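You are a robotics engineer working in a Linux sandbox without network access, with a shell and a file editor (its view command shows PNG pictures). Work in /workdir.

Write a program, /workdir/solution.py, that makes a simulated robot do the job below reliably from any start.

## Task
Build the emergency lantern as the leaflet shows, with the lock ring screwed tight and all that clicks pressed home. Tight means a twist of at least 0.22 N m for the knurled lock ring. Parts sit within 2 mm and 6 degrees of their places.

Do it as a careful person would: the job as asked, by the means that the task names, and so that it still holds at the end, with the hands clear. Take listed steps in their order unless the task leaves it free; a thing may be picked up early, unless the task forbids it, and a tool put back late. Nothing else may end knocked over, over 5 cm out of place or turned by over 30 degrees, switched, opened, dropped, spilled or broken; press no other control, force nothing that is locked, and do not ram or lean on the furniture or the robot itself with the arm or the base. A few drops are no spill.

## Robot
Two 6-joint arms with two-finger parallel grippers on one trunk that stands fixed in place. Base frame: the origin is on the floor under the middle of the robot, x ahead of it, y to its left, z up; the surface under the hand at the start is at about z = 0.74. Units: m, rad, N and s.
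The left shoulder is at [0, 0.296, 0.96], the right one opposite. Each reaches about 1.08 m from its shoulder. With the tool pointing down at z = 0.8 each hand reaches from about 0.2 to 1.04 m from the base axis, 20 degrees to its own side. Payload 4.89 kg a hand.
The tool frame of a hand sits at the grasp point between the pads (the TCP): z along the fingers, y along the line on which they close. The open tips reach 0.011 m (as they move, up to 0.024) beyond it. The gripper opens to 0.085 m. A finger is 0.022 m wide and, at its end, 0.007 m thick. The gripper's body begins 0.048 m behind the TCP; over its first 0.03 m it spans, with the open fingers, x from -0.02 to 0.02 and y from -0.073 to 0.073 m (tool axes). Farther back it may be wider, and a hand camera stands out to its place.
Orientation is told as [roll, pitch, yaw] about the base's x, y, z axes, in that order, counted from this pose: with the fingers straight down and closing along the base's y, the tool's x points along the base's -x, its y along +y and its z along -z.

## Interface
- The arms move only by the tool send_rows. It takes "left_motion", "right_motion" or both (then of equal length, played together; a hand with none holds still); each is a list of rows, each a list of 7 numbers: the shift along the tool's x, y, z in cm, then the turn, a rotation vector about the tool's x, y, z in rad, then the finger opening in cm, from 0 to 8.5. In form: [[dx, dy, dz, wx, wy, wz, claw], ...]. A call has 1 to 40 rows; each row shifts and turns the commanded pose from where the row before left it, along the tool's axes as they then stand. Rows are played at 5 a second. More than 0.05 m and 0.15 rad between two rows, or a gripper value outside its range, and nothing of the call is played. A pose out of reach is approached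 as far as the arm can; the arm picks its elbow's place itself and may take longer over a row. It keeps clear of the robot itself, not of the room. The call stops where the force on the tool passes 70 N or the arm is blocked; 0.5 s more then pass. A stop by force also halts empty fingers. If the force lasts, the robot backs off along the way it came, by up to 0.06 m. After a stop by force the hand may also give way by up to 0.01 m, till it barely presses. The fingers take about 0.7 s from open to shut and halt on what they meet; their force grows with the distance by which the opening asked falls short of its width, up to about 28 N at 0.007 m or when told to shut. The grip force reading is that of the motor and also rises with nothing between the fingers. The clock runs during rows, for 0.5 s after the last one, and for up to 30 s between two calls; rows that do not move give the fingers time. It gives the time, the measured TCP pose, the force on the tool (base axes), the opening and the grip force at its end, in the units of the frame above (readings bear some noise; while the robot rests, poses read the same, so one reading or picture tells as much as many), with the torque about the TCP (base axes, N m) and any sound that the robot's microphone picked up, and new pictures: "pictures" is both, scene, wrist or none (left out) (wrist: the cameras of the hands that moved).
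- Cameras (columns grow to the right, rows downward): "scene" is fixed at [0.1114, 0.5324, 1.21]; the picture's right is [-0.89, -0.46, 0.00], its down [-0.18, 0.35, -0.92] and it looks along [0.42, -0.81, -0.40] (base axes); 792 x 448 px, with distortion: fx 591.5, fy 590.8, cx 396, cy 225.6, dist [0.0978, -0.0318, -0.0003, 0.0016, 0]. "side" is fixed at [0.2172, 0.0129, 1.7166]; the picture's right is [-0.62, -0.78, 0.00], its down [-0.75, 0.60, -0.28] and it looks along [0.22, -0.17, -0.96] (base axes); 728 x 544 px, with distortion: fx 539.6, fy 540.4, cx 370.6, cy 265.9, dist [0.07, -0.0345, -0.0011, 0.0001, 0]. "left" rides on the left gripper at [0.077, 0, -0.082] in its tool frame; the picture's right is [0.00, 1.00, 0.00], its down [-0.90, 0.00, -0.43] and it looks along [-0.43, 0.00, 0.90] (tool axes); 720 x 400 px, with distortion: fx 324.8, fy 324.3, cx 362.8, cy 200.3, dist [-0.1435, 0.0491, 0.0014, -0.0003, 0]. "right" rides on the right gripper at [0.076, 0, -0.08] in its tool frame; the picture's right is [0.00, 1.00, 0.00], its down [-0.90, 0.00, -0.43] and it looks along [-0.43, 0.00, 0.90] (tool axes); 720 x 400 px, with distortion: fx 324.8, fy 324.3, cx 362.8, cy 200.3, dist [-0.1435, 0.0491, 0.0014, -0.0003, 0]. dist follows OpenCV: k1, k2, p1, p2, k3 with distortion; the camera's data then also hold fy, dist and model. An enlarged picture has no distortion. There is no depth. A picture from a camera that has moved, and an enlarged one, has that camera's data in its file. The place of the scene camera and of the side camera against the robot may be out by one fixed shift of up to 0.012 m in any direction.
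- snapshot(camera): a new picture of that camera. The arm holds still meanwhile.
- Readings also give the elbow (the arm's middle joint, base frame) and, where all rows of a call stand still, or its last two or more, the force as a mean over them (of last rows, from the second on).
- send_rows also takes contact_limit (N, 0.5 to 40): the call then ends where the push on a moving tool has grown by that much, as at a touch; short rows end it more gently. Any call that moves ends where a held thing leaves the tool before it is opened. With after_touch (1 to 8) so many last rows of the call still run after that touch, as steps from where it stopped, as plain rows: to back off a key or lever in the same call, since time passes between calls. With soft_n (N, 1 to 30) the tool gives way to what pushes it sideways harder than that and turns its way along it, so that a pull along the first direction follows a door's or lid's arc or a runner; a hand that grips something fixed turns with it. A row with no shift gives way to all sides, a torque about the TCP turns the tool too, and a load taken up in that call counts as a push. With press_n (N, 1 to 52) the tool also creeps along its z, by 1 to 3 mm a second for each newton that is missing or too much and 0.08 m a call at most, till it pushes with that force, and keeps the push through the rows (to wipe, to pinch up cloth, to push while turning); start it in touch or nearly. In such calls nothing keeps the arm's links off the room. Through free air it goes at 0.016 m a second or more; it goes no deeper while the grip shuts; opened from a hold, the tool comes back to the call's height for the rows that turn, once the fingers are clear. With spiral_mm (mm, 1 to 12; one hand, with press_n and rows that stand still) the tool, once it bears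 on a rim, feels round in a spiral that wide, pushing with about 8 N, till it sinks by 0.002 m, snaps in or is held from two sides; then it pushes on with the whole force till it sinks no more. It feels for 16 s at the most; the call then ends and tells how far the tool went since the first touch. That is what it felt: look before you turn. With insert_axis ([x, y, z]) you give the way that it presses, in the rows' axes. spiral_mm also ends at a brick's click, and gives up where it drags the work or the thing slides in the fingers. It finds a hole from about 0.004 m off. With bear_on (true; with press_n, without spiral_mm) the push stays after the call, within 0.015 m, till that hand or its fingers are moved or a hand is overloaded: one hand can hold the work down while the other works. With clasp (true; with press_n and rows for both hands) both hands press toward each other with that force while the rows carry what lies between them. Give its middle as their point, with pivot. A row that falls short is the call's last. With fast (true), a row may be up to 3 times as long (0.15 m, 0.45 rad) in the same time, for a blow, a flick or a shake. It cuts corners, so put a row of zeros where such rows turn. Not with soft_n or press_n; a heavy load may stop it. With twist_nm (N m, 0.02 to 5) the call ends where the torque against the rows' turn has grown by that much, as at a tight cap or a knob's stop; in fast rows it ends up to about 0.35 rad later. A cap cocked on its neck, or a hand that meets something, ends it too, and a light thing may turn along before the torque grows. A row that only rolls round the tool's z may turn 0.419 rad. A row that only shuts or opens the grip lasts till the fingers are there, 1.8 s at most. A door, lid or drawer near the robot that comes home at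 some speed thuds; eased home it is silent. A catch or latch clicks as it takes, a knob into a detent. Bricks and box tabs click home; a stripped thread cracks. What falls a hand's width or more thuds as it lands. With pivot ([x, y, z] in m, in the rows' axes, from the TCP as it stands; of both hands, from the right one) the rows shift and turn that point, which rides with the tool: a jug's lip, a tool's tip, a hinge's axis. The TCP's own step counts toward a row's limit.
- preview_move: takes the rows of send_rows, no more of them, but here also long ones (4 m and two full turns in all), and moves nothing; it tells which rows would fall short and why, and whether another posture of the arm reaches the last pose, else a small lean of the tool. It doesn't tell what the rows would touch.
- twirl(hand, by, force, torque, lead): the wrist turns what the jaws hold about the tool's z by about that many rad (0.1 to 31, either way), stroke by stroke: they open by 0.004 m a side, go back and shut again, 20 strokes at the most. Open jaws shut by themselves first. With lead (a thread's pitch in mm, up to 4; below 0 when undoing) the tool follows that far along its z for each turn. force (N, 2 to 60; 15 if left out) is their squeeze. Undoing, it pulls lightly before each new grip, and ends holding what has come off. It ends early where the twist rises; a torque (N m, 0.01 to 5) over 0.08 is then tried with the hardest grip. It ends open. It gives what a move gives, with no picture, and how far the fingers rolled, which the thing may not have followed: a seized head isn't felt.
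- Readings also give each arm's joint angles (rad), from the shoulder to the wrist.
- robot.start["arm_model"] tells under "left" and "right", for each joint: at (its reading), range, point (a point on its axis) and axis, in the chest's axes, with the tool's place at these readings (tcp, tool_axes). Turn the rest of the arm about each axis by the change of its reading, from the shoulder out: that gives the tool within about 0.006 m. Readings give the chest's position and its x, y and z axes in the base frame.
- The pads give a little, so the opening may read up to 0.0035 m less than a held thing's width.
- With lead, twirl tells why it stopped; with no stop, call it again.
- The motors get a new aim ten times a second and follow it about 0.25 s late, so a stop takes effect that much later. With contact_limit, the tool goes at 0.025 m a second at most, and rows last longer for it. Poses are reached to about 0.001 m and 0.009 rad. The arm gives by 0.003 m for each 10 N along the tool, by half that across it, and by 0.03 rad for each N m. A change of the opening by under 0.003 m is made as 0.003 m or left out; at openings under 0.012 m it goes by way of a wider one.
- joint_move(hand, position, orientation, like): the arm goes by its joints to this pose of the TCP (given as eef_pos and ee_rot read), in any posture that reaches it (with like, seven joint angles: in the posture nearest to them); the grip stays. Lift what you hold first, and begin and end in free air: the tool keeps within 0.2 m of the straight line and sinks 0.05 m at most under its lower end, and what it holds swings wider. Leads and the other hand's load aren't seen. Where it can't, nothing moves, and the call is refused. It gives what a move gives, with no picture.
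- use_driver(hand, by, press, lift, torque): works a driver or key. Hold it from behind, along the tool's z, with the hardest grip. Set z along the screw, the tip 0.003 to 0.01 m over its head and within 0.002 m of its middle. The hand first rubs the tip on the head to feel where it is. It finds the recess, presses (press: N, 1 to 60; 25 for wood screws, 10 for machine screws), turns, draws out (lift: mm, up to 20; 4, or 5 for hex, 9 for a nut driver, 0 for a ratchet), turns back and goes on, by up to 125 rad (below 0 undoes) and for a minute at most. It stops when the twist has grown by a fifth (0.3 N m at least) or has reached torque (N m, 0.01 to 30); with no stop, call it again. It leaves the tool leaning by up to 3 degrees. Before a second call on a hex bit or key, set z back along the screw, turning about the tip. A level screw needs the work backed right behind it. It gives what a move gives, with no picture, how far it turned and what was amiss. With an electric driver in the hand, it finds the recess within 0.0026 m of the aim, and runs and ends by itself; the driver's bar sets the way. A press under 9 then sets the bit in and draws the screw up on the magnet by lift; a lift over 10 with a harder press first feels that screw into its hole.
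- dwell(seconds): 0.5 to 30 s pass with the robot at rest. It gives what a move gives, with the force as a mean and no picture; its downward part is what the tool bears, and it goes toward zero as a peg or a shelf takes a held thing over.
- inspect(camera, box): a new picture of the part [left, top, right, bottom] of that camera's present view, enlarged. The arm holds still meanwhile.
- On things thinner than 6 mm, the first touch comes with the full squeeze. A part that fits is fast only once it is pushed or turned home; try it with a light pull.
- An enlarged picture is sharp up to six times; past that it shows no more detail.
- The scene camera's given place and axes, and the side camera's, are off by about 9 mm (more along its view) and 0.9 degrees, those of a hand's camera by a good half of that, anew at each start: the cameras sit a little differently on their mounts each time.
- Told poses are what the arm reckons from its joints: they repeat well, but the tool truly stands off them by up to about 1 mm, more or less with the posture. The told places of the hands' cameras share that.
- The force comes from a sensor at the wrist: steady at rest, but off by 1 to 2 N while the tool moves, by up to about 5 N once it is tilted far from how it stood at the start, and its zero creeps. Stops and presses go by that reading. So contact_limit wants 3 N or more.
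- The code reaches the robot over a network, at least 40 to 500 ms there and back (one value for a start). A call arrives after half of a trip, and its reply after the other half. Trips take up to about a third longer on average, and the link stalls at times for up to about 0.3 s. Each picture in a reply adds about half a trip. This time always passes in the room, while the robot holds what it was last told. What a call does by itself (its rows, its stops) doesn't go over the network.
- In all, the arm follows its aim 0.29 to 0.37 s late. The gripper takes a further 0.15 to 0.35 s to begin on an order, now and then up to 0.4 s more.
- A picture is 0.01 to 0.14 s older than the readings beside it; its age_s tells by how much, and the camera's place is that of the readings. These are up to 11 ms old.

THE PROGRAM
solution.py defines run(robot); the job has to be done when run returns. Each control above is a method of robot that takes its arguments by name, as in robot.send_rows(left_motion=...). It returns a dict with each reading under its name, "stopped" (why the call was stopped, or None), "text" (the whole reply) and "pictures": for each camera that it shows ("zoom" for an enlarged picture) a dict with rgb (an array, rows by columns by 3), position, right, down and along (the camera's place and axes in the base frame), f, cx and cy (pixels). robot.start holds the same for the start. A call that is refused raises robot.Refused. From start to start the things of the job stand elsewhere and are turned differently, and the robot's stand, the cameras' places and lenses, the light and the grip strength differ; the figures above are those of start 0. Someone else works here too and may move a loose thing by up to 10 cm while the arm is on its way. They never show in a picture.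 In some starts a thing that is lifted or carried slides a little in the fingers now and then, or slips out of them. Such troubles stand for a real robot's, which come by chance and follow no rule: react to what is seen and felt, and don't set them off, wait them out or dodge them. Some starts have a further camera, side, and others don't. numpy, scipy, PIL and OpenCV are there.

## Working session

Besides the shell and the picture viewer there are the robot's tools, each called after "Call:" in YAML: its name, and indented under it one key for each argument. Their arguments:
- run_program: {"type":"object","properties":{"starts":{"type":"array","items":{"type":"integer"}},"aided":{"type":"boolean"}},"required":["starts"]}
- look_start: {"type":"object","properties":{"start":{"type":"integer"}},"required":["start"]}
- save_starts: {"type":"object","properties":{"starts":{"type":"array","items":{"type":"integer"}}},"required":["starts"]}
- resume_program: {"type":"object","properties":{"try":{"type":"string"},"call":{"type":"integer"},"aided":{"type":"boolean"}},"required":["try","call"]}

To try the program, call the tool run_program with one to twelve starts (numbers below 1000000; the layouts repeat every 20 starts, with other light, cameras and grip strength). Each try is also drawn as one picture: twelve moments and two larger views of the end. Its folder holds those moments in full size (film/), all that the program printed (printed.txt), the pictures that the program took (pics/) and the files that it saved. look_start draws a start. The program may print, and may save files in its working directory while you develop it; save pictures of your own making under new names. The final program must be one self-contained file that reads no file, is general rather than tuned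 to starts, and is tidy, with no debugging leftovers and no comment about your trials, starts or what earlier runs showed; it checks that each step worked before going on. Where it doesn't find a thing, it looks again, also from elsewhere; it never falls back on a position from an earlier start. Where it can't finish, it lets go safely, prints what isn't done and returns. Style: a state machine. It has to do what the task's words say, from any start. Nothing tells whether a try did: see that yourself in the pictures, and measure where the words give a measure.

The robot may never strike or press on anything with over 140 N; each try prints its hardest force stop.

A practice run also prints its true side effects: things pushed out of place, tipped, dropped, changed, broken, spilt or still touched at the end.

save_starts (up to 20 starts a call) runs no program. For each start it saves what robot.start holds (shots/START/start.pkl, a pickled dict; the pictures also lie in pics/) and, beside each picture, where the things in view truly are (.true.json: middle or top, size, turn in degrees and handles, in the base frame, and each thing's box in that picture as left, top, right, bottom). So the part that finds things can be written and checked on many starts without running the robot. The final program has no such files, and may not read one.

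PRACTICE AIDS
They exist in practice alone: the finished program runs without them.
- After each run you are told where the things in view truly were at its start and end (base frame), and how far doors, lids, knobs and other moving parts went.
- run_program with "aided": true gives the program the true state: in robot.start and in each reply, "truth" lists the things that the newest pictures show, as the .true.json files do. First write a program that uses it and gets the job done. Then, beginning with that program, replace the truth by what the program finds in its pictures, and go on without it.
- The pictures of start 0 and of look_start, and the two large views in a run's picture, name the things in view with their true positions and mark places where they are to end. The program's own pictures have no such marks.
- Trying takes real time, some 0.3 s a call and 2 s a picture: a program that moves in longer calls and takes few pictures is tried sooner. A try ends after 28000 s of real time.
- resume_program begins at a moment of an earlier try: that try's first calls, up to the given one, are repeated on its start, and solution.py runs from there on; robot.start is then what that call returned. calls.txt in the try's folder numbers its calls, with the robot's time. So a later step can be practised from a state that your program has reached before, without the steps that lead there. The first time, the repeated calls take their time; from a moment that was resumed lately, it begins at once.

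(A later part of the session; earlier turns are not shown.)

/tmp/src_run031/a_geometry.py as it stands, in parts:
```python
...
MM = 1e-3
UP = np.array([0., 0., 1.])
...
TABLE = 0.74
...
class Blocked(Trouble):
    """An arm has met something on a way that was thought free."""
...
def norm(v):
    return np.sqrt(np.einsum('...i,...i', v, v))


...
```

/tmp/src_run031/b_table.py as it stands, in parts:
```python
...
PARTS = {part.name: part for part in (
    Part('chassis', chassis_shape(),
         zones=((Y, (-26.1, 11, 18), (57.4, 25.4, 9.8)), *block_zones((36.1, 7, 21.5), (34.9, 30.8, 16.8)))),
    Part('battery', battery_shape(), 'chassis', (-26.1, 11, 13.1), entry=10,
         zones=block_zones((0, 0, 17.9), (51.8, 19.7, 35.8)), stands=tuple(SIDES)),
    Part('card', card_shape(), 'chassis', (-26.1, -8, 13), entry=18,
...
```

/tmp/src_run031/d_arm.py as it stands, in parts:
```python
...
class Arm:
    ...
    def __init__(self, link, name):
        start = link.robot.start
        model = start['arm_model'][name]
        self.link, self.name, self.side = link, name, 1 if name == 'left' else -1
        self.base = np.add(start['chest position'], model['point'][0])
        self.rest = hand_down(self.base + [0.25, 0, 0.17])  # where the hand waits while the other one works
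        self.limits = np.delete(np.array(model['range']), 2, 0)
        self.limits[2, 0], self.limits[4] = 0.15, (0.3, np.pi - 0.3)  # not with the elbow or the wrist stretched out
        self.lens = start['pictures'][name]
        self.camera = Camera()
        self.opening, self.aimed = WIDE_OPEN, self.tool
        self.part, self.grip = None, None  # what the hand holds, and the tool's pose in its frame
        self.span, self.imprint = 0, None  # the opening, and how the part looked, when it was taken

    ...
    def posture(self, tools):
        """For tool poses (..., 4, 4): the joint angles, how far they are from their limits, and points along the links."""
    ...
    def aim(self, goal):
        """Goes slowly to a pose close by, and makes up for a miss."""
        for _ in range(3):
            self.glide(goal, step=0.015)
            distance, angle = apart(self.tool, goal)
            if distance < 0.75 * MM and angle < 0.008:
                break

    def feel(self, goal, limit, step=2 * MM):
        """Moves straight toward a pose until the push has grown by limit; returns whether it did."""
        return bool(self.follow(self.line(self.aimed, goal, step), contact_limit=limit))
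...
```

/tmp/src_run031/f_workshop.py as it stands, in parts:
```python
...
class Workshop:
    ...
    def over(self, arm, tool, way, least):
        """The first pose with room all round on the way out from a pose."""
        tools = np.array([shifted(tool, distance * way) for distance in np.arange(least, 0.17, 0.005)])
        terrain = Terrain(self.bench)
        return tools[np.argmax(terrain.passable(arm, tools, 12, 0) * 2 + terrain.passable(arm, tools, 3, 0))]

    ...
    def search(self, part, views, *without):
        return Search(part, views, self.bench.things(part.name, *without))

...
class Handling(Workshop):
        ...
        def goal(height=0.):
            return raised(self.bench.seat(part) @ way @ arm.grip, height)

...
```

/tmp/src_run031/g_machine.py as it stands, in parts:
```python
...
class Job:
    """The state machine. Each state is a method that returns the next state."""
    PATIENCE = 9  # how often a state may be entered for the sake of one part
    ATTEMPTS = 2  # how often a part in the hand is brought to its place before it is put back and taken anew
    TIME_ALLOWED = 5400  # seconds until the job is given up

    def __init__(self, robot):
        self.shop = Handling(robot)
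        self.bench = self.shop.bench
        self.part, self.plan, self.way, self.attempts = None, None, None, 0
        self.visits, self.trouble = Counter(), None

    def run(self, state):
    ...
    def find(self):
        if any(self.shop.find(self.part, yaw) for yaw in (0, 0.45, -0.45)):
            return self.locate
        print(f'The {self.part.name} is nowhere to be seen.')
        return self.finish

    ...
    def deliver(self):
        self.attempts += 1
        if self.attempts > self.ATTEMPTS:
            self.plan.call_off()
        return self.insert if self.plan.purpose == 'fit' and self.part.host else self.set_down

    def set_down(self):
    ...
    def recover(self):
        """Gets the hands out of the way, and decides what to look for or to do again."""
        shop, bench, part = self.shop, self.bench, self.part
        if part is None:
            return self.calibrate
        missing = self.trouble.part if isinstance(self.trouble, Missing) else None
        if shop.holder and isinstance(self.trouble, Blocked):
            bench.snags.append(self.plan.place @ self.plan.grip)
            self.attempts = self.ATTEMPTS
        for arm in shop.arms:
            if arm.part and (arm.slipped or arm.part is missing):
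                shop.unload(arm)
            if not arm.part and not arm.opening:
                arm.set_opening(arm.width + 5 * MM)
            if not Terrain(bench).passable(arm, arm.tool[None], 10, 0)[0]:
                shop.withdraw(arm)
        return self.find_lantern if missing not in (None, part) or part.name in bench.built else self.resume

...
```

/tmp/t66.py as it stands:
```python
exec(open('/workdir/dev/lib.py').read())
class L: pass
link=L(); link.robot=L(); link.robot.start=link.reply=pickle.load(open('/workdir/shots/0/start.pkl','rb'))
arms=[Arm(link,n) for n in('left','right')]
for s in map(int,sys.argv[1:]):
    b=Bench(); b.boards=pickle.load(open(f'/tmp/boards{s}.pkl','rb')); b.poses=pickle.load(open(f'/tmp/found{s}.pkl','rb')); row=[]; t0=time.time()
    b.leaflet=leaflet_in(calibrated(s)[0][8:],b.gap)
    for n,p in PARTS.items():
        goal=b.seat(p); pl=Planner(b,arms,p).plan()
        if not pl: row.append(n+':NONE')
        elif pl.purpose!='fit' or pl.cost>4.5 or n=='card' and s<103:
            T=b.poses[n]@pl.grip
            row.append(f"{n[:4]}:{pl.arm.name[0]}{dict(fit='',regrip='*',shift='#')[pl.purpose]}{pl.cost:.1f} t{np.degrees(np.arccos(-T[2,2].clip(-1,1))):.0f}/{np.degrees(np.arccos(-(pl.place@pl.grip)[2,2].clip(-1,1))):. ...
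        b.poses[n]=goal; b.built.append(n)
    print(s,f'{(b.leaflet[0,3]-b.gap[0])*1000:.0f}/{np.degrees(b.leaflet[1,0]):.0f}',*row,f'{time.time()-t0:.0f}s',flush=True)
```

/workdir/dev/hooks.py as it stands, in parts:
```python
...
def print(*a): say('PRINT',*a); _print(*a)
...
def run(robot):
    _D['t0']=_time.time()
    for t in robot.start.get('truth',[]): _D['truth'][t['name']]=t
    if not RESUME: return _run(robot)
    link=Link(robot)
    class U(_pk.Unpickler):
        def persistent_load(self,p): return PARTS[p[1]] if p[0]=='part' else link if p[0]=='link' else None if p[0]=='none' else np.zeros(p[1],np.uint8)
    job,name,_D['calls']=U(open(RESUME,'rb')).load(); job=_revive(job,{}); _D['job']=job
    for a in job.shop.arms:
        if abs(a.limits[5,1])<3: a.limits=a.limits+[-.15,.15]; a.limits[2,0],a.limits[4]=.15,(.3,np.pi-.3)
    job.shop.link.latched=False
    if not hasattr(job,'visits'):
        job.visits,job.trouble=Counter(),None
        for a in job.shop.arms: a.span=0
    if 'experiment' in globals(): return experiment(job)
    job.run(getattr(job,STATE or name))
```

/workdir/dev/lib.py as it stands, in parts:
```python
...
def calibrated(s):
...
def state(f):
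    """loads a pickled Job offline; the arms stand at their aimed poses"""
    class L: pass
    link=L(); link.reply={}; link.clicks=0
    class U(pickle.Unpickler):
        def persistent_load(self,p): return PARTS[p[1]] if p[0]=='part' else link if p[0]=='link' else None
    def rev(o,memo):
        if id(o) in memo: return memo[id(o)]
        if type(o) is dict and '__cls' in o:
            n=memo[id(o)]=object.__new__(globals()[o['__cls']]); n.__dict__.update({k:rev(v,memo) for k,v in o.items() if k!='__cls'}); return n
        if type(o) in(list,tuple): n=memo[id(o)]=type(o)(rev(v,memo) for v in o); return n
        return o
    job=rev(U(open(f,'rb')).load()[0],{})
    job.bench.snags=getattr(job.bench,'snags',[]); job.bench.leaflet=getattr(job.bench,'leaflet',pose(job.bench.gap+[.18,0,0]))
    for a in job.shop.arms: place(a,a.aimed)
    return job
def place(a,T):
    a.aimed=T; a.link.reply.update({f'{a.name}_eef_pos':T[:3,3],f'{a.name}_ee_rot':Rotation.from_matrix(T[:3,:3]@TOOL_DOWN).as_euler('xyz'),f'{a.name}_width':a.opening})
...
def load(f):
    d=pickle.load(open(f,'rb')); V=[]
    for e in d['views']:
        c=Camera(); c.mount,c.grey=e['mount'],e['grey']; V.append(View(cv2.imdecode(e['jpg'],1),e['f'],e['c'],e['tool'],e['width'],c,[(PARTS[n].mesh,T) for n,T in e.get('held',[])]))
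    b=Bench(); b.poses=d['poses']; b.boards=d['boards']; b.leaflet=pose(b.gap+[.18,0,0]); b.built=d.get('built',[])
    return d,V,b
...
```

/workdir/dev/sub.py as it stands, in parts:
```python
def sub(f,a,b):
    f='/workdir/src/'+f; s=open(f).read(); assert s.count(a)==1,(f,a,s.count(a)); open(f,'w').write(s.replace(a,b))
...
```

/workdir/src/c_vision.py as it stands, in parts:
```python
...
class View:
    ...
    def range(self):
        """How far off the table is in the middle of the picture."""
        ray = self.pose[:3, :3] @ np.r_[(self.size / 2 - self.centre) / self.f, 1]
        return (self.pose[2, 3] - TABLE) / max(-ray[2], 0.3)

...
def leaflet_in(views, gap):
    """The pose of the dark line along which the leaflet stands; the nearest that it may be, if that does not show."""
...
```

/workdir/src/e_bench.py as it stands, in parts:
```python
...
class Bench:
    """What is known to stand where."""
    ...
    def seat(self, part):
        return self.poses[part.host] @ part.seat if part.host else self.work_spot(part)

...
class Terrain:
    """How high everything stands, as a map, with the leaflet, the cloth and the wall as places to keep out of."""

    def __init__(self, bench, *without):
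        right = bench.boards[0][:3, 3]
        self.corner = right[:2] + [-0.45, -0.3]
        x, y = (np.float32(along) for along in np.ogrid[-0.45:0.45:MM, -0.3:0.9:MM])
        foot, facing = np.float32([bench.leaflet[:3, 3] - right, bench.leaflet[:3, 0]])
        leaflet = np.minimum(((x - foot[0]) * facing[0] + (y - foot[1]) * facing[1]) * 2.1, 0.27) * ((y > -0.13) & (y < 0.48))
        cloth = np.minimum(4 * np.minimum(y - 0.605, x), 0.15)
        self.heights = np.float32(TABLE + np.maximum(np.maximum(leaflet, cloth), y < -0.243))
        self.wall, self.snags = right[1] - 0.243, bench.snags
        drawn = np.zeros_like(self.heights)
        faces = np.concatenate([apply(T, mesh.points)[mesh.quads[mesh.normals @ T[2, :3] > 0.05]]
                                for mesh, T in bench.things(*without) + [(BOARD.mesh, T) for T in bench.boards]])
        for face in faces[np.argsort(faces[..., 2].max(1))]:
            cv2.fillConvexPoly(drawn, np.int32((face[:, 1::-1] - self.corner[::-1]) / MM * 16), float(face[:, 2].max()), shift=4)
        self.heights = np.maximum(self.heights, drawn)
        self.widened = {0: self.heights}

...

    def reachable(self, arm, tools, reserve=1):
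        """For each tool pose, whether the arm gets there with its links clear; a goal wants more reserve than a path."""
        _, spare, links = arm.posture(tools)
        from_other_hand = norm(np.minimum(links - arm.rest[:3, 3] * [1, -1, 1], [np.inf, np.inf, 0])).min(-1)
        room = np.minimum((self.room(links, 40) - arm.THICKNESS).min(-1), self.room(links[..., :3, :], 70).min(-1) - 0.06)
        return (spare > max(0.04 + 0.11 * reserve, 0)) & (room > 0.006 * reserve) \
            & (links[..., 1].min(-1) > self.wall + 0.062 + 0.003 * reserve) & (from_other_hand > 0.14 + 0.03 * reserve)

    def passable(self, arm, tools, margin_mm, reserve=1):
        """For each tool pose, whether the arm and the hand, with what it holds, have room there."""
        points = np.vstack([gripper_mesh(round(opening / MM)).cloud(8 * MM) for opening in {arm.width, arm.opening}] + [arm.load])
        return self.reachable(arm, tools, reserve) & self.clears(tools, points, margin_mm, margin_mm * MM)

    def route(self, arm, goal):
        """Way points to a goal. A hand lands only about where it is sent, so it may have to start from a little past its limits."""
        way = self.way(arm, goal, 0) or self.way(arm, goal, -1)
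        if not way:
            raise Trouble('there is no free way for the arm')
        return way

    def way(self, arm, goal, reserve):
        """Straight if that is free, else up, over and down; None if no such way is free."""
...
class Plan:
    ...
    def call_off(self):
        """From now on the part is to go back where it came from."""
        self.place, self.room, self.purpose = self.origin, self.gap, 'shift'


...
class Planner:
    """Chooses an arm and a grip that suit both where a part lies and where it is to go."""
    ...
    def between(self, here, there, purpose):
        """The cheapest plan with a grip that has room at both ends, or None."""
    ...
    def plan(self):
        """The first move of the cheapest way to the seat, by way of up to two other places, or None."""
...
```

```bash
cd /workdir; cat > /tmp/p2.py <<'E'
exec(open('/workdir/dev/lib.py').read())
import re
np.set_printoptions(precision=3)
out,model=pickle.load(open('runs/033_start323/probe.pkl','rb'))
class L: pass
link=L(); link.robot=L(); link.robot.start=link.reply=pickle.load(open('/workdir/shots/0/start.pkl','rb'))
arms={n:Arm(link,n) for n in('left','right')}
print(model['right']['point'],model['right']['axis'])
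good=[];bad=[]
for n,P,t in out:
    a=arms[n]; ang,sp,links=a.posture(P); links=links*[1,a.side,1]
    m=re.search(r'\(row (\d+): (.*?);',t)
    if not m:
        good+=[(l,g) for l,g in zip(links,ang)]; continue
    k=int(m[1])-1; good+=[(l,g) for l,g in zip(links[:k],ang[:k])]; bad.append((m[2],n,links[k],ang[k],P[k]))
G=np.array([g[0] for g in good]); GA=np.array([g[1] for g in good])
pickle.dump((G,GA,bad),open('/tmp/gb.pkl','wb'))
for why in sorted({b[0] for b in bad}):
    print(why,sum(b[0]==why for b in bad))
    for b in [b for b in bad if b[0]==why][:28]: print(' ',b[1][0],b[2][[2,4,6]].ravel(),b[3].round(2))
E
python3 /tmp/p2.py | cut -c1-200
```

```text
[[0.06, -0.42, 0.0], [0.1209, -0.2962, 0.0], [0.1209, -0.2962, 0.0], [-0.1248, -0.3214, 0.3699], [0.2221, -0.4919, 0.3044], [0.2781, -0.3779, 0.3044], [0.3679, -0.4221, 0.2045]] [[0.0, 0.0, 1.0], [0.4
the arm would meet the other arm 78
  r [ 0.236 -0.123  1.155  0.09  -0.155  1.161  0.11  -0.257  1.117] [ 1.28  0.54  1.48  1.55  2.47 -1.48]
  r [ 0.342 -0.175  1.032  0.201 -0.225  1.036  0.236 -0.328  1.005] [1.15 0.86 1.25 1.78 2.51 1.59]
  r [ 0.324 -0.157  1.33   0.183 -0.205  1.334  0.22  -0.306  1.3  ] [ 1.16  0.61  0.91  1.12  2.06 -1.59]
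  r [ 0.283 -0.041  1.04   0.143 -0.091  1.042  0.183 -0.196  1.03 ] [ 1.15  0.58  1.77  2.14  2.06 -2.14]
  r [ 0.288 -0.142  1.156  0.144 -0.183  1.159  0.177 -0.29   1.143] [1.21 0.61 1.36 1.74 2.19 1.88]
  r [ 0.198 -0.098  1.254  0.05  -0.121  1.253  0.066 -0.231  1.268] [1.34 0.38 1.45 1.9  2.5  1.82]
  r [ 0.177 -0.042  0.958  0.029 -0.063  0.954  0.043 -0.168  0.992] [ 1.35  0.68  1.9   2.87  2.52 -1.75]
  r [ 0.232 -0.097  1.149  0.086 -0.129  1.151  0.108 -0.238  1.137] [ 1.28  0.49  1.58  1.88  2.52 -1.11]
  r [ 0.252 -0.051  1.035  0.109 -0.092  1.032  0.139 -0.194  1.07 ] [1.21 0.58 1.78 2.63 2.25 0.97]
  r [ 0.27  -0.105  1.138  0.127 -0.148  1.147  0.149 -0.232  1.075] [1.22 0.54 1.52 1.29 2.36 2.4 ]
  r [ 0.343 -0.105  0.956  0.205 -0.162  0.952  0.244 -0.259  0.996] [1.1  0.86 1.51 2.7  2.41 1.26]
  r [ 0.309 -0.134  1.1    0.168 -0.182  1.105  0.2   -0.282  1.064] [1.17 0.68 1.41 1.65 2.48 2.32]
  r [ 0.292 -0.027  1.065  0.152 -0.082  1.061  0.192 -0.174  1.113] [1.12 0.52 1.78 2.69 1.94 1.33]
  r [ 0.306 -0.081  0.969  0.166 -0.133  0.965  0.204 -0.23   1.007] [1.14 0.78 1.64 2.71 2.08 1.75]
  r [ 0.261 -0.057  1.127  0.119 -0.102  1.135  0.142 -0.188  1.066] [1.2  0.46 1.69 1.41 2.4  2.08]
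  r [ 0.237 -0.061  1.043  0.092 -0.097  1.044  0.119 -0.206  1.044] [ 1.25  0.57  1.77  2.27  2.46 -0.83]
  r [ 0.281 -0.036  0.939  0.141 -0.087  0.932  0.17  -0.175  0.997] [ 1.15  0.76  1.81  3.11  2.46 -2.05]
  l [ 0.349 -0.118  1.036  0.212 -0.178  1.044  0.247 -0.257  0.973] [1.1  0.76 1.44 1.41 1.97 0.15]
  l [ 0.259 -0.226  1.159  0.113 -0.257  1.154  0.134 -0.348  1.216] [ 1.29  0.78  1.06  2.33  1.93 -2.13]
  l [ 0.221 -0.035  0.952  0.076 -0.07   0.947  0.097 -0.168  1.   ] [1.26 0.7  1.88 3.01 2.52 1.28]
  l [ 0.276 -0.149  1.134  0.131 -0.187  1.133  0.161 -0.294  1.152] [1.23 0.64 1.37 2.11 2.25 1.97]
  l [ 0.29  -0.062  1.146  0.149 -0.112  1.143  0.19  -0.21   1.179] [1.15 0.47 1.62 2.3  1.77 0.38]
  l [ 0.321 -0.18   1.077  0.179 -0.225  1.074  0.215 -0.325  1.11 ] [ 1.18  0.8   1.24  2.27  1.92 -2.36]
  l [ 0.264 -0.038  1.097  0.122 -0.086  1.104  0.15  -0.179  1.047] [ 1.18  0.47  1.76  1.64  2.49 -1.16]
  l [ 0.251 -0.235  1.288  0.104 -0.261  1.287  0.126 -0.37   1.309] [ 1.31  0.75  0.78  1.63  2.14 -1.  ]
  l [ 0.29  -0.174  1.017  0.147 -0.215  1.009  0.167 -0.295  1.086] [1.22 0.84 1.35 2.86 2.31 0.45]
  l [ 0.339 -0.12   1.04   0.201 -0.176  1.034  0.239 -0.257  1.102] [1.12 0.75 1.45 2.74 1.62 2.32]
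  l [ 0.256 -0.11   1.063  0.112 -0.149  1.07   0.135 -0.241  1.009] [1.24 0.64 1.58 1.57 2.3  1.99]
the arm would meet the robot's body 40
  r [0.034 0.403 1.259 0.159 0.321 1.259 0.208 0.422 1.274] [-1.07 -1.19  2.39  1.25  1.14  0.46]
  r [0.193 0.486 0.989 0.236 0.343 0.983 0.322 0.37  1.049] [-0.36  0.21  2.78  3.52  2.02 -2.98]
  r [0.044 0.422 1.286 0.169 0.339 1.284 0.218 0.434 1.318] [-1.06 -1.09  2.32  1.44  1.31  0.5 ]
  r [0.049 0.431 1.325 0.176 0.352 1.323 0.223 0.449 1.358] [-1.09 -1.02  2.22  1.42  1.34  0.5 ]
  r [0.245 0.135 0.854 0.113 0.065 0.844 0.134 0.022 0.946] [1.04 0.83 2.25 4.11 1.9  0.08]
  r [0.122 0.516 1.192 0.23  0.414 1.201 0.282 0.485 1.13 ] [-0.87 -0.68  2.5   1.06  1.   -2.08]
  r [0.028 0.337 1.321 0.177 0.325 1.322 0.171 0.437 1.324] [-1.57 -1.25  2.2   0.87  1.06 -1.48]
  r [0.084 0.438 1.105 0.09  0.288 1.101 0.192 0.302 1.146] [-0.12 -1.    2.79  2.1   1.46  1.31]
  r [0.179 0.438 1.048 0.171 0.289 1.05  0.283 0.299 1.044] [-0.03 -0.24  2.79  2.41  0.87  1.66]
  r [0.05  0.433 1.321 0.176 0.352 1.318 0.222 0.447 1.357] [-1.08 -1.01  2.23  1.47  1.22  0.76]
  r [0.06  0.46  1.309 0.194 0.393 1.307 0.231 0.497 1.332] [-1.19 -0.94  2.26  1.44  1.21  0.34]
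  r [0.186 0.363 1.009 0.101 0.24  1.003 0.18  0.187 1.064] [0.53 0.06 2.79 3.33 2.04 0.65]
  r [0.179 0.484 1.015 0.225 0.342 1.009 0.309 0.382 1.073] [-0.38  0.01  2.79  3.32  1.09 -1.31]
  r [0.039 0.412 1.336 0.166 0.333 1.336 0.214 0.434 1.348] [-1.09 -1.06  2.19  1.13  1.21  1.22]
  r [0.137 0.446 1.086 0.147 0.297 1.083 0.25  0.308 1.127] [-0.14 -0.61  2.78  2.48  1.95  1.2 ]
  r [0.202 0.381 1.005 0.14  0.245 0.997 0.21  0.222 1.081] [0.37 0.1  2.77 3.62 1.29 0.29]
  r [0.049 0.43  1.246 0.174 0.348 1.246 0.221 0.449 1.261] [-1.07 -1.09  2.43  1.38  0.95  0.81]
  r [ 0.3    0.01   1.127  0.164 -0.051  1.125  0.206 -0.15   1.156] [1.07 0.38 1.82 2.41 2.56 0.9 ]
  r [0.04  0.425 1.197 0.112 0.294 1.194 0.199 0.354 1.233] [-0.58 -1.21  2.56  1.6   1.31  1.06]
  r [0.066 0.472 1.222 0.199 0.404 1.224 0.237 0.51  1.216] [-1.18 -0.93  2.48  1.38  1.13 -0.04]
  r [0.005 0.366 1.303 0.125 0.277 1.299 0.175 0.366 1.348] [-1.01 -1.26  2.26  1.34  1.16  0.95]
  r [0.043 0.418 1.327 0.17  0.34  1.327 0.217 0.442 1.337] [-1.1  -1.05  2.21  1.15  1.16 -1.51]
  r [0.035 0.401 1.328 0.167 0.33  1.325 0.207 0.429 1.362] [-1.16 -1.1   2.21  1.34  1.31  0.41]
  r [0.072 0.46  1.104 0.184 0.362 1.1   0.242 0.447 1.146] [-0.93 -0.91  2.78  2.2   1.2   1.09]
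  r [0.188 0.356 0.993 0.099 0.236 0.987 0.174 0.178 1.049] [ 0.57  0.18  2.79  3.48  2.36 -2.35]
  r [0.243 0.178 0.85  0.116 0.1   0.84  0.145 0.051 0.937] [ 0.97  0.85  2.33  4.12  1.88 -2.47]
  r [0.116 0.482 1.238 0.198 0.358 1.242 0.284 0.427 1.222] [-0.66 -0.82  2.42  1.32  1.39 -1.74]
  r [0.048 0.43  1.291 0.175 0.35  1.29  0.222 0.451 1.309] [-1.09 -1.05  2.31  1.33  1.13 -0.1 ]
```

```bash
cd /workdir; cat > /tmp/p3.py <<'E'
import pickle,numpy as np
np.set_printoptions(precision=3,suppress=True,linewidth=200)
G,GA,bad=pickle.load(open('/tmp/gb.pkl','rb'))
def seg(P,a,b):
    a,b=np.array(a),np.array(b); t=np.clip((P-a)@(b-a)/((b-a)@(b-a)),0,1); return np.linalg.norm(P-a-t[...,None]*(b-a),axis=-1)
def D(L): return np.stack([seg(L,(.134,-.304,.96),(.16,-.262,.96)).min(-1),seg(L,(.134,-.304,.96),(-.095,-.158,1.287)).min(-1),seg(L,(.31,-.42,1.13),(.31,-.42,1.4)).min(-1),seg(L,(.215,-.36,1.372),(.31,-.42,1.372)).min(-1)],-1)
B=np.array([b[2] for b in bad if 'other' in b[0]])
d=D(B); k=np.argsort(-d.min(1)); print(np.c_[d,B[:,6]][k][:24]); 
dg=D(G); print('good',len(G),np.percentile(dg.min(1),[0,0.1,0.5,1,2,5]), dg.min(0))
print('body')
for b in bad:
    if 'body' in b[0] and b[3][2]<2.75: print(b[2][[0,2,4,6]].ravel(),b[3].round(2))
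print(np.sort(GA[:,2])[-5:], np.sort(GA[:,1])[:10],np.sort(GA[:,3])[-10:])
E
python3 /tmp/p3.py | cut -c1-200; python3 -c "
import pickle;print(pickle.load(open('/workdir/shots/0/start.pkl','rb'))['arm_model']['right']['range'])"
```

```text
[[ 0.192  0.187  0.224  0.284  0.222 -0.15   1.169]
 [ 0.178  0.198  0.203  0.277  0.266 -0.19   1.16 ]
 [ 0.166  0.173  0.19   0.246  0.23  -0.22   1.17 ]
 [ 0.184  0.16   0.249  0.267  0.168 -0.171  1.189]
 [ 0.157  0.175  0.158  0.24   0.239 -0.278  1.148]
 [ 0.163  0.157  0.226  0.246  0.19  -0.21   1.179]
 [ 0.173  0.17   0.156  0.238  0.238 -0.237  1.17 ]
 [ 0.186  0.156  0.219  0.217  0.169 -0.229  1.205]
 [ 0.184  0.153  0.254  0.276  0.148 -0.168  1.185]
 [ 0.149  0.175  0.192  0.312  0.253 -0.191  1.112]
 [ 0.143  0.183  0.271  0.346  0.244 -0.151  1.098]
 [ 0.157  0.14   0.191  0.22   0.173 -0.271  1.175]
 [ 0.138  0.153  0.233  0.316  0.197 -0.166  1.124]
 [ 0.167  0.137  0.203  0.218  0.162 -0.253  1.189]
 [ 0.212  0.137  0.16   0.161  0.15  -0.329  1.227]
 [ 0.136  0.163  0.262  0.32   0.192 -0.174  1.113]
 [ 0.194  0.136  0.146  0.181  0.179 -0.309  1.202]
 [ 0.135  0.169  0.213  0.311  0.267 -0.206  1.106]
 [ 0.135  0.135  0.206  0.266  0.181 -0.238  1.138]
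 [ 0.181  0.134  0.188  0.21   0.159 -0.27   1.191]
 [ 0.205  0.134  0.167  0.173  0.158 -0.302  1.22 ]
 [ 0.136  0.133  0.186  0.243  0.177 -0.29   1.143]
 [ 0.126  0.153  0.246  0.323  0.199 -0.172  1.11 ]
 [ 0.159  0.125  0.174  0.211  0.167 -0.293  1.177]]
good 10402 [0.082 0.096 0.114 0.129 0.148 0.188] [0.082 0.089 0.082 0.101]
body
[-0.14   0.08   1.119  0.034  0.403  1.259  0.159  0.321  1.259  0.208  0.422  1.274] [-1.07 -1.19  2.39  1.25  1.14  0.46]
[-0.136  0.099  1.158  0.044  0.422  1.286  0.169  0.339  1.284  0.218  0.434  1.318] [-1.06 -1.09  2.32  1.44  1.31  0.5 ]
[-0.119  0.106  1.184  0.049  0.431  1.325  0.176  0.352  1.323  0.223  0.449  1.358] [-1.09 -1.02  2.22  1.42  1.34  0.5 ]
[0.233 0.156 1.246 0.245 0.135 0.854 0.113 0.065 0.844 0.134 0.022 0.946] [1.04 0.83 2.25 4.11 1.9  0.08]
[-0.123  0.226  1.292  0.122  0.516  1.192  0.23   0.414  1.201  0.282  0.485  1.13 ] [-0.87 -0.68  2.5   1.06  1.   -2.08]
[0.045 0.017 1.095 0.028 0.337 1.321 0.177 0.325 1.322 0.171 0.437 1.324] [-1.57 -1.25  2.2   0.87  1.06 -1.48]
[-0.124  0.109  1.185  0.05   0.433  1.321  0.176  0.352  1.318  0.222  0.447  1.357] [-1.08 -1.01  2.23  1.47  1.22  0.76]
[-0.081  0.107  1.211  0.06   0.46   1.309  0.194  0.393  1.307  0.231  0.497  1.332] [-1.19 -0.94  2.26  1.44  1.21  0.34]
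[-0.125  0.099  1.168  0.039  0.412  1.336  0.166  0.333  1.336  0.214  0.434  1.348] [-1.09 -1.06  2.19  1.13  1.21  1.22]
[-0.135  0.096  1.155  0.049  0.43   1.246  0.174  0.348  1.246  0.221  0.449  1.261] [-1.07 -1.09  2.43  1.38  0.95  0.81]
[ 0.148  0.29   1.356  0.3    0.01   1.127  0.164 -0.051  1.125  0.206 -0.15   1.156] [1.07 0.38 1.82 2.41 2.56 0.9 ]
[-0.279  0.214  1.112  0.04   0.425  1.197  0.112  0.294  1.194  0.199  0.354  1.233] [-0.58 -1.21  2.56  1.6   1.31  1.06]
[-0.084  0.11   1.213  0.066  0.472  1.222  0.199  0.404  1.224  0.237  0.51   1.216] [-1.18 -0.93  2.48  1.38  1.13 -0.04]
[-0.166  0.084  1.09   0.005  0.366  1.303  0.125  0.277  1.299  0.175  0.366  1.348] [-1.01 -1.26  2.26  1.34  1.16  0.95]
[-0.121  0.098  1.171  0.043  0.418  1.327  0.17   0.34   1.327  0.217  0.442  1.337] [-1.1  -1.05  2.21  1.15  1.16 -1.51]
[-0.106  0.079  1.153  0.035  0.401  1.328  0.167  0.33   1.325  0.207  0.429  1.362] [-1.16 -1.1   2.21  1.34  1.31  0.41]
[0.252 0.165 1.242 0.243 0.178 0.85  0.116 0.1   0.84  0.145 0.051 0.937] [ 0.97  0.85  2.33  4.12  1.88 -2.47]
[-0.193  0.242  1.251  0.116  0.482  1.238  0.198  0.358  1.242  0.284  0.427  1.222] [-0.66 -0.82  2.42  1.32  1.39 -1.74]
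[-0.125  0.099  1.17   0.048  0.43   1.291  0.175  0.35   1.29   0.222  0.451  1.309] [-1.09 -1.05  2.31  1.33  1.13 -0.1 ]
[-0.121  0.144  1.228  0.077  0.478  1.28   0.2    0.392  1.284  0.252  0.488  1.256] [-1.04 -0.89  2.33  1.08  1.26  0.23]
[ 0.113  0.356  1.377  0.255  0.104  1.112  0.12   0.04   1.107  0.159 -0.049  1.163] [1.06 0.19 2.12 2.78 2.57 0.89]
[ 0.133  0.294  1.36   0.236  0.064  1.059  0.095  0.014  1.056  0.129 -0.088  1.09 ] [ 1.15  0.35  2.1   2.7   2.61 -1.64]
[0.202 0.157 1.263 0.163 0.24  0.882 0.024 0.185 0.876 0.055 0.098 0.939] [1.13 0.78 2.6  3.91 2.48 1.41]
[ 0.206  0.177  1.277  0.263  0.07   0.904  0.127  0.009  0.897  0.166 -0.067  0.97 ] [1.08 0.73 2.1  3.43 1.67 2.48]
[-0.146  0.081  1.112  0.012  0.364  1.332  0.136  0.282  1.336  0.184  0.381  1.312] [-1.06 -1.21  2.18  0.68  1.    0.29]
[-0.01   0.564  1.354  0.17   0.269  1.169  0.036  0.202  1.169  0.086  0.101  1.167] [ 1.02 -0.38  2.45  1.98  2.58 -2.03]
[2.783 2.786 2.786 2.787 2.796] [-1.38  -1.362 -1.326 -1.291 -1.273 -1.236 -1.218 -1.205 -1.204 -1.177] [4.138 4.163 4.18  4.18  4.189 4.22  4.28  4.303 4.352 4.382]
[[-2.96706, 2.96706], [-1.65806, 1.95477], [0.0, 0.0], [0.03491, 2.86234], [-1.15192, 4.76475], [-2.96706, 2.96706], [-3.05433, 3.05433]]
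```

```bash
cd /workdir; cat >> /tmp/p3.py <<'E'
print('-----')
W=G[:,2:].reshape(-1,3)
for lo,hi in((-.1,.05),(.05,.08),(.08,.11),(.11,.14),(.14,.17),(.17,.2)):
    m=(W[:,0]>lo)&(W[:,0]<hi)&(abs(W[:,1])<.25); print(lo,hi,m.sum(),np.sort(W[m,2])[:8])
print('bend',np.sort(GA[:,4])[-30:],np.sort(GA[:,4])[:5])
E=G[:,0]; m=E[:,0]<0.06; k=np.argsort(E[m,1])[:14]; print(np.c_[E[m][k],GA[m][k]])
E
python3 /tmp/p3.py | sed -n '/-----/,$p' | cut -c1-220; cat /tmp/t66.py >/dev/null; nproc; ls /tmp/*cov* /tmp/t66*out* 2>/dev/null
```

```text
-----
-0.1 0.05 40 [0.916 0.946 0.947 0.956 0.966 0.976 0.983 0.983]
0.05 0.08 145 [0.915 0.955 0.979 0.987 0.987 0.99  0.995 1.006]
0.08 0.11 497 [0.859 0.872 0.899 0.902 0.912 0.922 0.93  0.935]
0.11 0.14 1408 [0.872 0.88  0.884 0.894 0.898 0.9   0.902 0.912]
0.14 0.17 2968 [0.854 0.865 0.867 0.876 0.878 0.881 0.883 0.894]
0.17 0.2 4395 [0.862 0.875 0.878 0.881 0.89  0.89  0.891 0.894]
bend [2.522 2.524 2.525 2.525 2.525 2.529 2.534 2.541 2.541 2.541 2.543 2.543 2.543 2.553 2.556 2.556 2.556 2.556 2.556 2.557 2.559 2.584 2.603 2.603 2.603 2.603 2.603 2.608 2.608 2.608] [0.532 0.532 0.532 0.568 0.577]
[[-0.11   0.082  1.154 -1.144 -1.096  2.215  1.227  1.215 -1.044]
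 [-0.185  0.108  1.112 -0.943 -1.204  2.25   1.389  1.215  0.863]
 [-0.164  0.11   1.145 -0.983 -1.121  2.372  1.328  1.183  0.416]
 [-0.139  0.111  1.174 -1.037 -1.043  2.201  1.394  1.36   0.364]
 [-0.147  0.113  1.169 -1.018 -1.058  2.403  1.421  1.001  0.721]
 [-0.143  0.118  1.18  -1.02  -1.027  2.185  1.187  1.238  1.117]
 [-0.101  0.123  1.218 -1.117 -0.918  2.24   1.456  1.257  0.253]
 [-0.188  0.124  1.138 -0.911 -1.139  2.196  0.881  1.021  0.344]
 [-0.104  0.125  1.218 -1.107 -0.918  2.436  1.403  1.168 -0.091]
 [-0.157  0.126  1.177 -0.976 -1.034  2.301  1.47   1.351  0.415]
 [-0.135  0.128  1.2   -1.025 -0.972  2.566  2.205  1.13   0.08 ]
 [-0.134  0.128  1.201 -1.025 -0.969  2.599  2.241  1.13   0.08 ]
 [-0.14   0.128  1.196 -1.013 -0.982  2.216  1.486  1.263  0.666]
 [-0.148  0.129  1.19  -0.991 -0.999  2.284  1.387  1.2   -0.125]]
2
```

```bash
cd /workdir; cp -r src /tmp/src_run032; (time python3 /tmp/t66.py $(seq 100 119)) > /tmp/cov_before.txt 2>&1; cut -c1-220 /tmp/cov_before.txt
```

```text
100 176/0 card:l1.3 t1/0; fuse:r#2.6 t7/8; 9s
101 184/-2 card:l1.3 t2/0; fuse:r*10.2 t44/45; 3s
102 187/-2 card:l1.6 t5/0; fuse:r*8.4 t24/30; 3s
103 177/2 rela:r*5.8 t3/15; diod:r*5.7 t12/30; fuse:r*6.9 t1/0; 6s
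104 185/0 rela:r6.2 t49/60; fuse:r*7.7 t10/15; knob:r#3.1 t15/15; 5s
105 190/0 fuse:r*8.6 t25/30; 3s
106 178/4 fuse:r*7.6 t16/15; 3s
107 179/1 fuse:r*9.2 t28/30; 3s
108 171/-3 fuse:NONE 12s
109 196/0 fuse:r*6.9 t2/0; 3s
110 185/-1 fuse:r5.0 t46/45; 2s
111 186/0 rela:r*5.8 t10/0; jack:r*6.8 t26/60; fuse:r#3.0 t22/22; 7s
112 188/3 fuse:r#4.1 t23/22; 4s
113 193/0 fuse:r#4.5 t22/23; 5s
114 187/-2 rock:r*6.0 t45/45; 4s
115 190/-3 fuse:r*7.0 t2/0; 3s
116 199/-7 fuse:r*7.7 t15/15; 3s
117 191/0 fuse:r#7.2 t53/53; 4s
118 191/1 fuse:r4.7 t47/45; 2s
119 180/-3 2s

real	1m24.750s
user	1m24.089s
sys	0m0.488s
```

```bash
cd /workdir; python3 - <<'E'
exec(open('/workdir/dev/sub.py').read())
between('e_bench.py','    def reachable(self, arm, tools, reserve=1):','    def passable(','''    def reachable(self, arm, tools, reserve=1):
        """For each tool pose, whether the arm gets there with its links clear; a goal wants more reserve than a path."""
        _, spare, links = arm.posture(tools)
        mirrored = links * [1, -1, 1]  # the other arm rests as this one would
        from_other = np.min([norm(np.minimum(mirrored - arm.rest[:3, 3], [np.inf, np.inf, 0])) - 0.14,
                             *(norm(mirrored - point) - 0.19 for point in arm.upper_arm)], axis=(0, -1))
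        room = np.minimum((self.room(links, 36 + 4 * reserve) - arm.THICKNESS).min(-1),
                          self.room(links[..., :3, :], 66 + 4 * reserve).min(-1) - 0.06)
        return (spare > max(0.04 + 0.11 * reserve, 0)) & (room > 0.006 * reserve) \\
            & (links[..., 1].min(-1) > self.wall + 0.062 + 0.003 * reserve) & (from_other > 0.02 * reserve)

''')
sub('e_bench.py','''        """Way points to a goal. A hand lands only about where it is sent, so it may have to start from a little past its limits."""''',
'''        """Way points to a goal. A hand lands only about where it is sent, so it may start from a little past its limits."""''')
sub('e_bench.py','''as a map, with the leaflet, the cloth and the wall as places to keep out of."""''','''as a map; the leaflet, the cloth, the wall and the trunk are places to keep out of."""''')
sub('e_bench.py','''        self.heights = np.float32(TABLE + np.maximum(np.maximum(leaflet, cloth), y < -0.243))
''','''        self.heights = np.float32(TABLE + np.maximum(np.maximum(leaflet, cloth), y < -0.243))
        self.heights[x[:, 0] < 0.13 - right[0]] += 0.1
''')
sub('d_arm.py','''        self.limits = np.delete(np.array(model['range']), 2, 0)
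        self.limits[2, 0], self.limits[4] = 0.15, (0.3, np.pi - 0.3)  # not with the elbow or the wrist stretched out
''','''        self.upper_arm = self.base + np.linspace([0.09, -0.14, 0], [-0.07, -0.22, 0.22], 3) * [1, self.side, 1]  # meanwhile
        self.limits = np.delete(np.array(model['range']), 2, 0)
        self.limits[2], self.limits[4] = (0.15, 2.8), (0.3, 2.7)  # not with the elbow or the wrist stretched out or folded up
''')
sub('d_arm.py','''            if distance < 0.75 * MM and angle < 0.008:
                break
''','''            if distance < 0.75 * MM and angle < 0.008:
                return
        if distance > 3 * MM or angle > 0.03:
            raise Blocked('the hand falls short of its aim')
''')
sub('g_machine.py','for yaw in (0, 0.45, -0.45))','for yaw in (0, 0.45))')
sub('g_machine.py','TIME_ALLOWED = 5400','TIME_ALLOWED = 4500')
sub('g_machine.py','''        if self.attempts > self.ATTEMPTS:
            self.plan.call_off()
''','''        if self.attempts > self.ATTEMPTS:
            self.bench.snags.append(self.plan.place @ self.plan.grip)
            self.plan.call_off()
''')
sub('g_machine.py','''            bench.snags.append(self.plan.place @ self.plan.grip)
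            self.attempts = self.ATTEMPTS
''','''            self.attempts = self.ATTEMPTS
''')
E
grep -n "class Blocked" -A4 src/a_geometry.py src/*.py | head; grep -n "snags = \[\]" src/e_bench.py
python3 - <<'E'
import re
s=open('/workdir/dev/lib.py').read()
if 'upper_arm' not in s:
    s=s.replace("    for a in job.shop.arms: place(a,a.aimed)\n","    for a in job.shop.arms:\n        place(a,a.aimed); a.upper_arm=a.base+np.linspace([0.09,-0.14,0],[-0.07,-0.22,0.22],3)*[1,a.side,1]; a.limits[2],a.limits[4]=(.15,2.8),(.3,2.7)\n")
    open('/workdir/dev/lib.py','w').write(s)
s=open('/workdir/dev/hooks.py').read()
if 'upper_arm' not in s:
    s=s.replace("    job.shop.link.latched=False\n","        a.upper_arm=a.base+np.linspace([0.09,-0.14,0],[-0.07,-0.22,0.22],3)*[1,a.side,1]; a.limits[2],a.limits[4]=(.15,2.8),(.3,2.7)\n    job.shop.link.latched=False\n")
    open('/workdir/dev/hooks.py','w').write(s)
E
cat > /tmp/p4.py <<'E'
exec(open('/workdir/dev/lib.py').read())
import re
out,model=pickle.load(open('runs/033_start323/probe.pkl','rb'))
j=state('runs/032_start323/s0713_pick.pkl'); arms={a.name:a for a in j.shop.arms}; ter=Terrain(j.bench)
c=Counter()
for n,P,t in out:
    m=re.search(r'\(row (\d+): (.*?);',t); a=arms[n]
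    if m:
        k=int(m[1])-1; r=[bool(ter.reachable(a,P[k:k+1],res)[0]) for res in(1,0,-1)]; c[m[2],*r]+=1
        if r[1]: print(m[2],a.posture(P[k])[0],a.posture(P[k])[2][[0,6]].ravel())
    else: c['fine',*[bool(ter.reachable(a,P[-1:],res)[0]) for res in(1,0,-1)]]+=1
for k in sorted(c): print(k,c[k])
p=Planner(j.bench,j.shop.arms,j.part).plan(); print(j.part.name,p.arm.name,p.purpose,p.cost)
j=state('runs/032_start335/s0446_set_down.pkl'); a=j.plan.arm; ter=Terrain(j.bench); g=j.shop.over(a,j.plan.place@a.grip,UP,.03)
print(ter.reachable(a,np.array([a.tool,g]),0),[len(ter.way(a,g,r) or []) for r in(0,-1)])
E
python3 /tmp/p4.py | cut -c1-200 & (time python3 /tmp/t66.py $(seq 100 119)) > /tmp/cov_after.txt 2>&1; wait; cut -c1-220 /tmp/cov_after.txt
```

```text
src/a_geometry.py:30:class Blocked(Trouble):
src/a_geometry.py-31-    """An arm has met something on a way that was thought free."""
src/a_geometry.py-32-
src/a_geometry.py-33-
src/a_geometry.py-34-class Missing(Trouble):
--
src/a_geometry.py:30:class Blocked(Trouble):
src/a_geometry.py-31-    """An arm has met something on a way that was thought free."""
src/a_geometry.py-32-
src/a_geometry.py-33-
8:        self.snags = []  # poses at which a hand has failed to take hold
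the arm would meet the robot's body [-1.07 -1.19  2.39  1.25  1.14  0.47] [-0.14 -0.08  1.12  0.21 -0.42  1.27]
the arm would meet the robot's body [-1.06 -1.09  2.32  1.44  1.31  0.5 ] [-0.14 -0.1   1.16  0.22 -0.43  1.32]
the arm would meet the other arm [ 1.16  0.61  0.91  1.12  2.06 -1.59] [ 0.17 -0.2   1.31  0.22  0.31  1.3 ]
the arm would meet the robot's body [-1.09 -1.01  2.22  1.42  1.34  0.5 ] [-0.12 -0.11  1.18  0.22 -0.45  1.36]
the arm would meet the robot's body [-0.87 -0.68  2.5   1.06  1.   -2.08] [-0.12 -0.23  1.29  0.28 -0.48  1.13]
the arm would meet the robot's body [-1.57 -1.25  2.2   0.87  1.06 -1.48] [ 0.04 -0.02  1.09  0.17 -0.44  1.32]
the arm would meet the robot's body [-1.07 -1.01  2.23  1.47  1.22  0.77] [-0.12 -0.11  1.19  0.22 -0.45  1.36]
the arm would meet the robot's body [-1.19 -0.94  2.26  1.44  1.21  0.34] [-0.08 -0.11  1.21  0.23 -0.5   1.33]
the arm would meet the robot's body [-1.09 -1.06  2.19  1.14  1.21  1.22] [-0.13 -0.1   1.17  0.21 -0.43  1.35]
the arm would meet the robot's body [-1.07 -1.09  2.43  1.39  0.95  0.82] [-0.14 -0.1   1.16  0.22 -0.45  1.26]
the arm would meet the robot's body [-0.58 -1.2   2.56  1.61  1.31  1.06] [-0.28 -0.22  1.11  0.2  -0.35  1.23]
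the arm would meet the robot's body [-1.18 -0.93  2.48  1.38  1.13 -0.04] [-0.09 -0.11  1.21  0.24 -0.51  1.22]
the arm would meet the robot's body [-1.01 -1.26  2.26  1.34  1.16  0.95] [-0.17 -0.08  1.09  0.17 -0.37  1.35]
the arm would meet the robot's body [-1.09 -1.05  2.21  1.15  1.16 -1.5 ] [-0.12 -0.1   1.17  0.22 -0.44  1.34]
the arm would meet the robot's body [-1.15 -1.1   2.21  1.34  1.31  0.42] [-0.11 -0.08  1.15  0.21 -0.43  1.36]
the arm would meet the robot's body [-0.66 -0.81  2.42  1.32  1.39 -1.74] [-0.19 -0.24  1.25  0.28 -0.43  1.22]
the arm would meet the robot's body [-1.09 -1.05  2.31  1.33  1.13 -0.09] [-0.13 -0.1   1.17  0.22 -0.45  1.31]
the arm would meet the robot's body [-1.03 -0.89  2.33  1.08  1.26  0.23] [-0.12 -0.14  1.23  0.25 -0.49  1.26]
the arm would meet the robot's body [1.06 0.19 2.12 2.78 2.57 0.89] [ 0.11  0.36  1.38  0.16 -0.05  1.16]
the arm would meet the other arm [ 1.22  0.52  0.99  1.57  1.95 -0.57] [ 0.15  0.22  1.33  0.17 -0.29  1.37]
the arm would meet the robot's body [-1.06 -1.2   2.18  0.68  1.    0.3 ] [-0.15  0.08  1.11  0.18  0.38  1.31]
the arm would meet the robot's body [ 1.02 -0.38  2.45  1.99  2.58 -2.03] [-0.01  0.56  1.35  0.09  0.1   1.17]
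('fine', False, False, False) 70
('fine', False, False, True) 36
('fine', False, True, True) 109
('fine', True, True, True) 367
('the arm would meet the other arm', False, False, False) 74
('the arm would meet the other arm', False, False, True) 2
('the arm would meet the other arm', False, True, True) 1
('the arm would meet the other arm', True, True, True) 1
("the arm would meet the robot's body", False, False, False) 4
("the arm would meet the robot's body", False, False, True) 16
("the arm would meet the robot's body", False, True, True) 2
("the arm would meet the robot's body", True, True, True) 18
fuse left shift 0.9675014288415412
[ True  True] [3, 3]
100 176/0 card:l1.3 t1/0; fuse:r#2.6 t7/8; 10s
101 184/-2 card:l1.3 t2/0; fuse:r*10.2 t44/45; 3s
102 187/-2 card:l1.6 t5/0; fuse:r*8.4 t24/30; 3s
103 177/2 rela:r*5.8 t3/15; diod:r*5.7 t12/30; fuse:r#1.0 t0/1; 9s
104 185/0 rela:r6.2 t49/60; fuse:r*7.7 t10/15; knob:r#3.1 t15/15; 7s
105 190/0 fuse:r*8.6 t25/30; 4s
106 178/4 fuse:r*7.6 t16/15; 3s
107 179/1 fuse:r*9.2 t28/30; 3s
108 171/-3 fuse:NONE 15s
109 196/0 fuse:r*6.9 t2/0; 3s
110 185/-1 fuse:r5.0 t46/45; 2s
111 186/0 rela:r*5.8 t10/0; jack:r*6.8 t26/60; fuse:r#3.0 t22/22; 8s
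112 188/3 fuse:r#4.1 t23/22; 4s
113 193/0 fuse:r#4.5 t22/23; 6s
114 187/-2 rock:l*6.0 t45/45; 4s
115 190/-3 fuse:r#1.0 t0/2; 5s
116 199/-7 fuse:r*7.7 t15/15; 3s
117 191/0 fuse:r#7.2 t53/53; 4s
118 191/1 fuse:r4.7 t47/45; 2s
119 180/-3 2s

real	1m43.171s
user	1m42.596s
sys	0m0.366s
```

```bash
cd /workdir; python3 - <<'E'
exec(open('/workdir/dev/sub.py').read())
sub('d_arm.py','''        self.limits[2], self.limits[4] = (0.15, 2.8), (0.3, 2.7)  # not with the elbow or the wrist stretched out or folded up
''','''        self.limits[1, 0], self.limits[2], self.limits[4] = -0.95, (0.15, 2.8), (0.3, 2.7)  # not stretched out, nor folded up
''')
E
cat > /tmp/t67.py <<'E'
exec(open('/workdir/dev/lib.py').read())
class L: pass
link=L(); link.robot=L(); link.robot.start=link.reply=pickle.load(open('/workdir/shots/0/start.pkl','rb'))
arms=[Arm(link,n) for n in('left','right')]
def setup(s,upto):
    b=Bench(); b.boards=pickle.load(open(f'/tmp/boards{s}.pkl','rb')); b.poses=pickle.load(open(f'/tmp/found{s}.pkl','rb'))
    f=f'/tmp/leaf{s}.pkl'
    if not os.path.exists(f): pickle.dump(leaflet_in(calibrated(s)[0][8:],b.gap),open(f,'wb'))
    b.leaflet=pickle.load(open(f,'rb'))
    for n,p in PARTS.items():
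        if n==upto: return b
        b.poses[n]=b.seat(p); b.built.append(n)
def chain(b,p):
    row=[]
    for _ in range(5):
        pl=Planner(b,arms,p).plan()
        if not pl: row.append('NONE'); break
        T=b.poses[p.name]@pl.grip; U=pl.place@pl.grip
        row.append(f"{pl.arm.name[0]}{dict(fit='',regrip='*',shift='#')[pl.purpose]}{pl.cost:.1f} t{np.degrees(np.arccos(-T[2,2].clip(-1,1))):.0f}/{np.degrees(np.arccos(-U[2,2].clip(-1,1))):.0f} az{np.degrees(np.arctan2(U[1,2],U[0,2])):.0f};")
        b.poses[p.name]=pl.place
        if pl.purpose=='fit': break
    return row
if __name__=='__main__':
  for s in map(int,sys.argv[2:]):
    b=setup(s,sys.argv[1]); print(s,b.poses['chassis'][:2,3],*chain(b,PARTS[sys.argv[1]]),flush=True)
E
python3 /tmp/t67.py fuse $(seq 100 109) > /tmp/o1 & python3 /tmp/t67.py fuse $(seq 110 119) > /tmp/o2; wait; cat /tmp/o1 /tmp/o2 | cut -c1-200; grep -n "fuse" src/b_*.py | cut -c1-200
```

```text
100 [ 0.45 -0.18] r#2.6 t7/8 az16; r*6.9 t0/0 az18; r3.6 t60/30 az0;
101 [ 0.54 -0.13] r*10.2 t44/45 az45; r3.6 t60/30 az-0;
102 [ 0.59 -0.23] r*8.4 t24/30 az45; r3.6 t60/30 az-0;
103 [ 0.43 -0.23] r#1.0 t0/1 az-13; r#1.0 t0/0 az90; r#1.0 t0/0 az90; r#1.0 t0/0 az90; r#1.0 t0/0 az90;
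104 [ 0.53 -0.23] r*7.7 t10/15 az-0; r3.6 t60/30 az-0;
105 [ 0.43 -0.13] r*8.6 t25/30 az45; r3.6 t60/30 az-0;
106 [ 0.63 -0.13] r*7.6 t16/15 az-135; r3.9 t45/45 az0;
107 [ 0.63 -0.13] r*9.2 t28/30 az-90; r3.9 t45/45 az-0;
108 [ 0.59 -0.13] NONE
109 [ 0.53 -0.12] r*6.9 t2/0 az18; r3.6 t60/30 az-0;
110 [ 0.54 -0.18] r5.0 t46/45 az-0;
111 [ 0.53 -0.18] r#3.0 t22/22 az-14; r*6.9 t0/0 az18; r3.6 t60/30 az0;
112 [ 0.74 -0.13] r#4.1 t23/22 az9; r3.9 t45/45 az0;
113 [ 0.48 -0.13] r#4.5 t22/23 az31; r5.4 t47/45 az0;
114 [ 0.49 -0.23] r0.4 t1/0 az0;
115 [ 0.43 -0.23] r#1.0 t0/2 az-164; l#1.0 t0/0 az-28; l#1.0 t0/0 az-28; l#1.0 t0/0 az-28; l#1.0 t0/0 az-28;
116 [ 0.63 -0.13] r*7.7 t15/15 az45; r3.9 t45/45 az-0;
117 [ 0.59 -0.23] r#7.2 t53/53 az-134; r*6.9 t0/0 az-0; r3.6 t60/30 az0;
118 [ 0.73 -0.12] r4.7 t47/45 az-0;
119 [ 0.53 -0.13] r0.4 t1/0 az0;
src/b_shapes.py:88:def fuse_shape():
src/b_table.py:182:    Part('fuse', fuse_shape(), 'deck', (-43.35, 0, 22.2), entry=18,
src/b_table.py:190:EASIEST_FIRST = 'deck shell handle chassis battery card dome ring knob fuse diode relay rocker jack reflector'.split()
src/b_table.py:191:LAMP_PARTS = 'deck handle dome ring knob fuse diode reflector'.split()
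```

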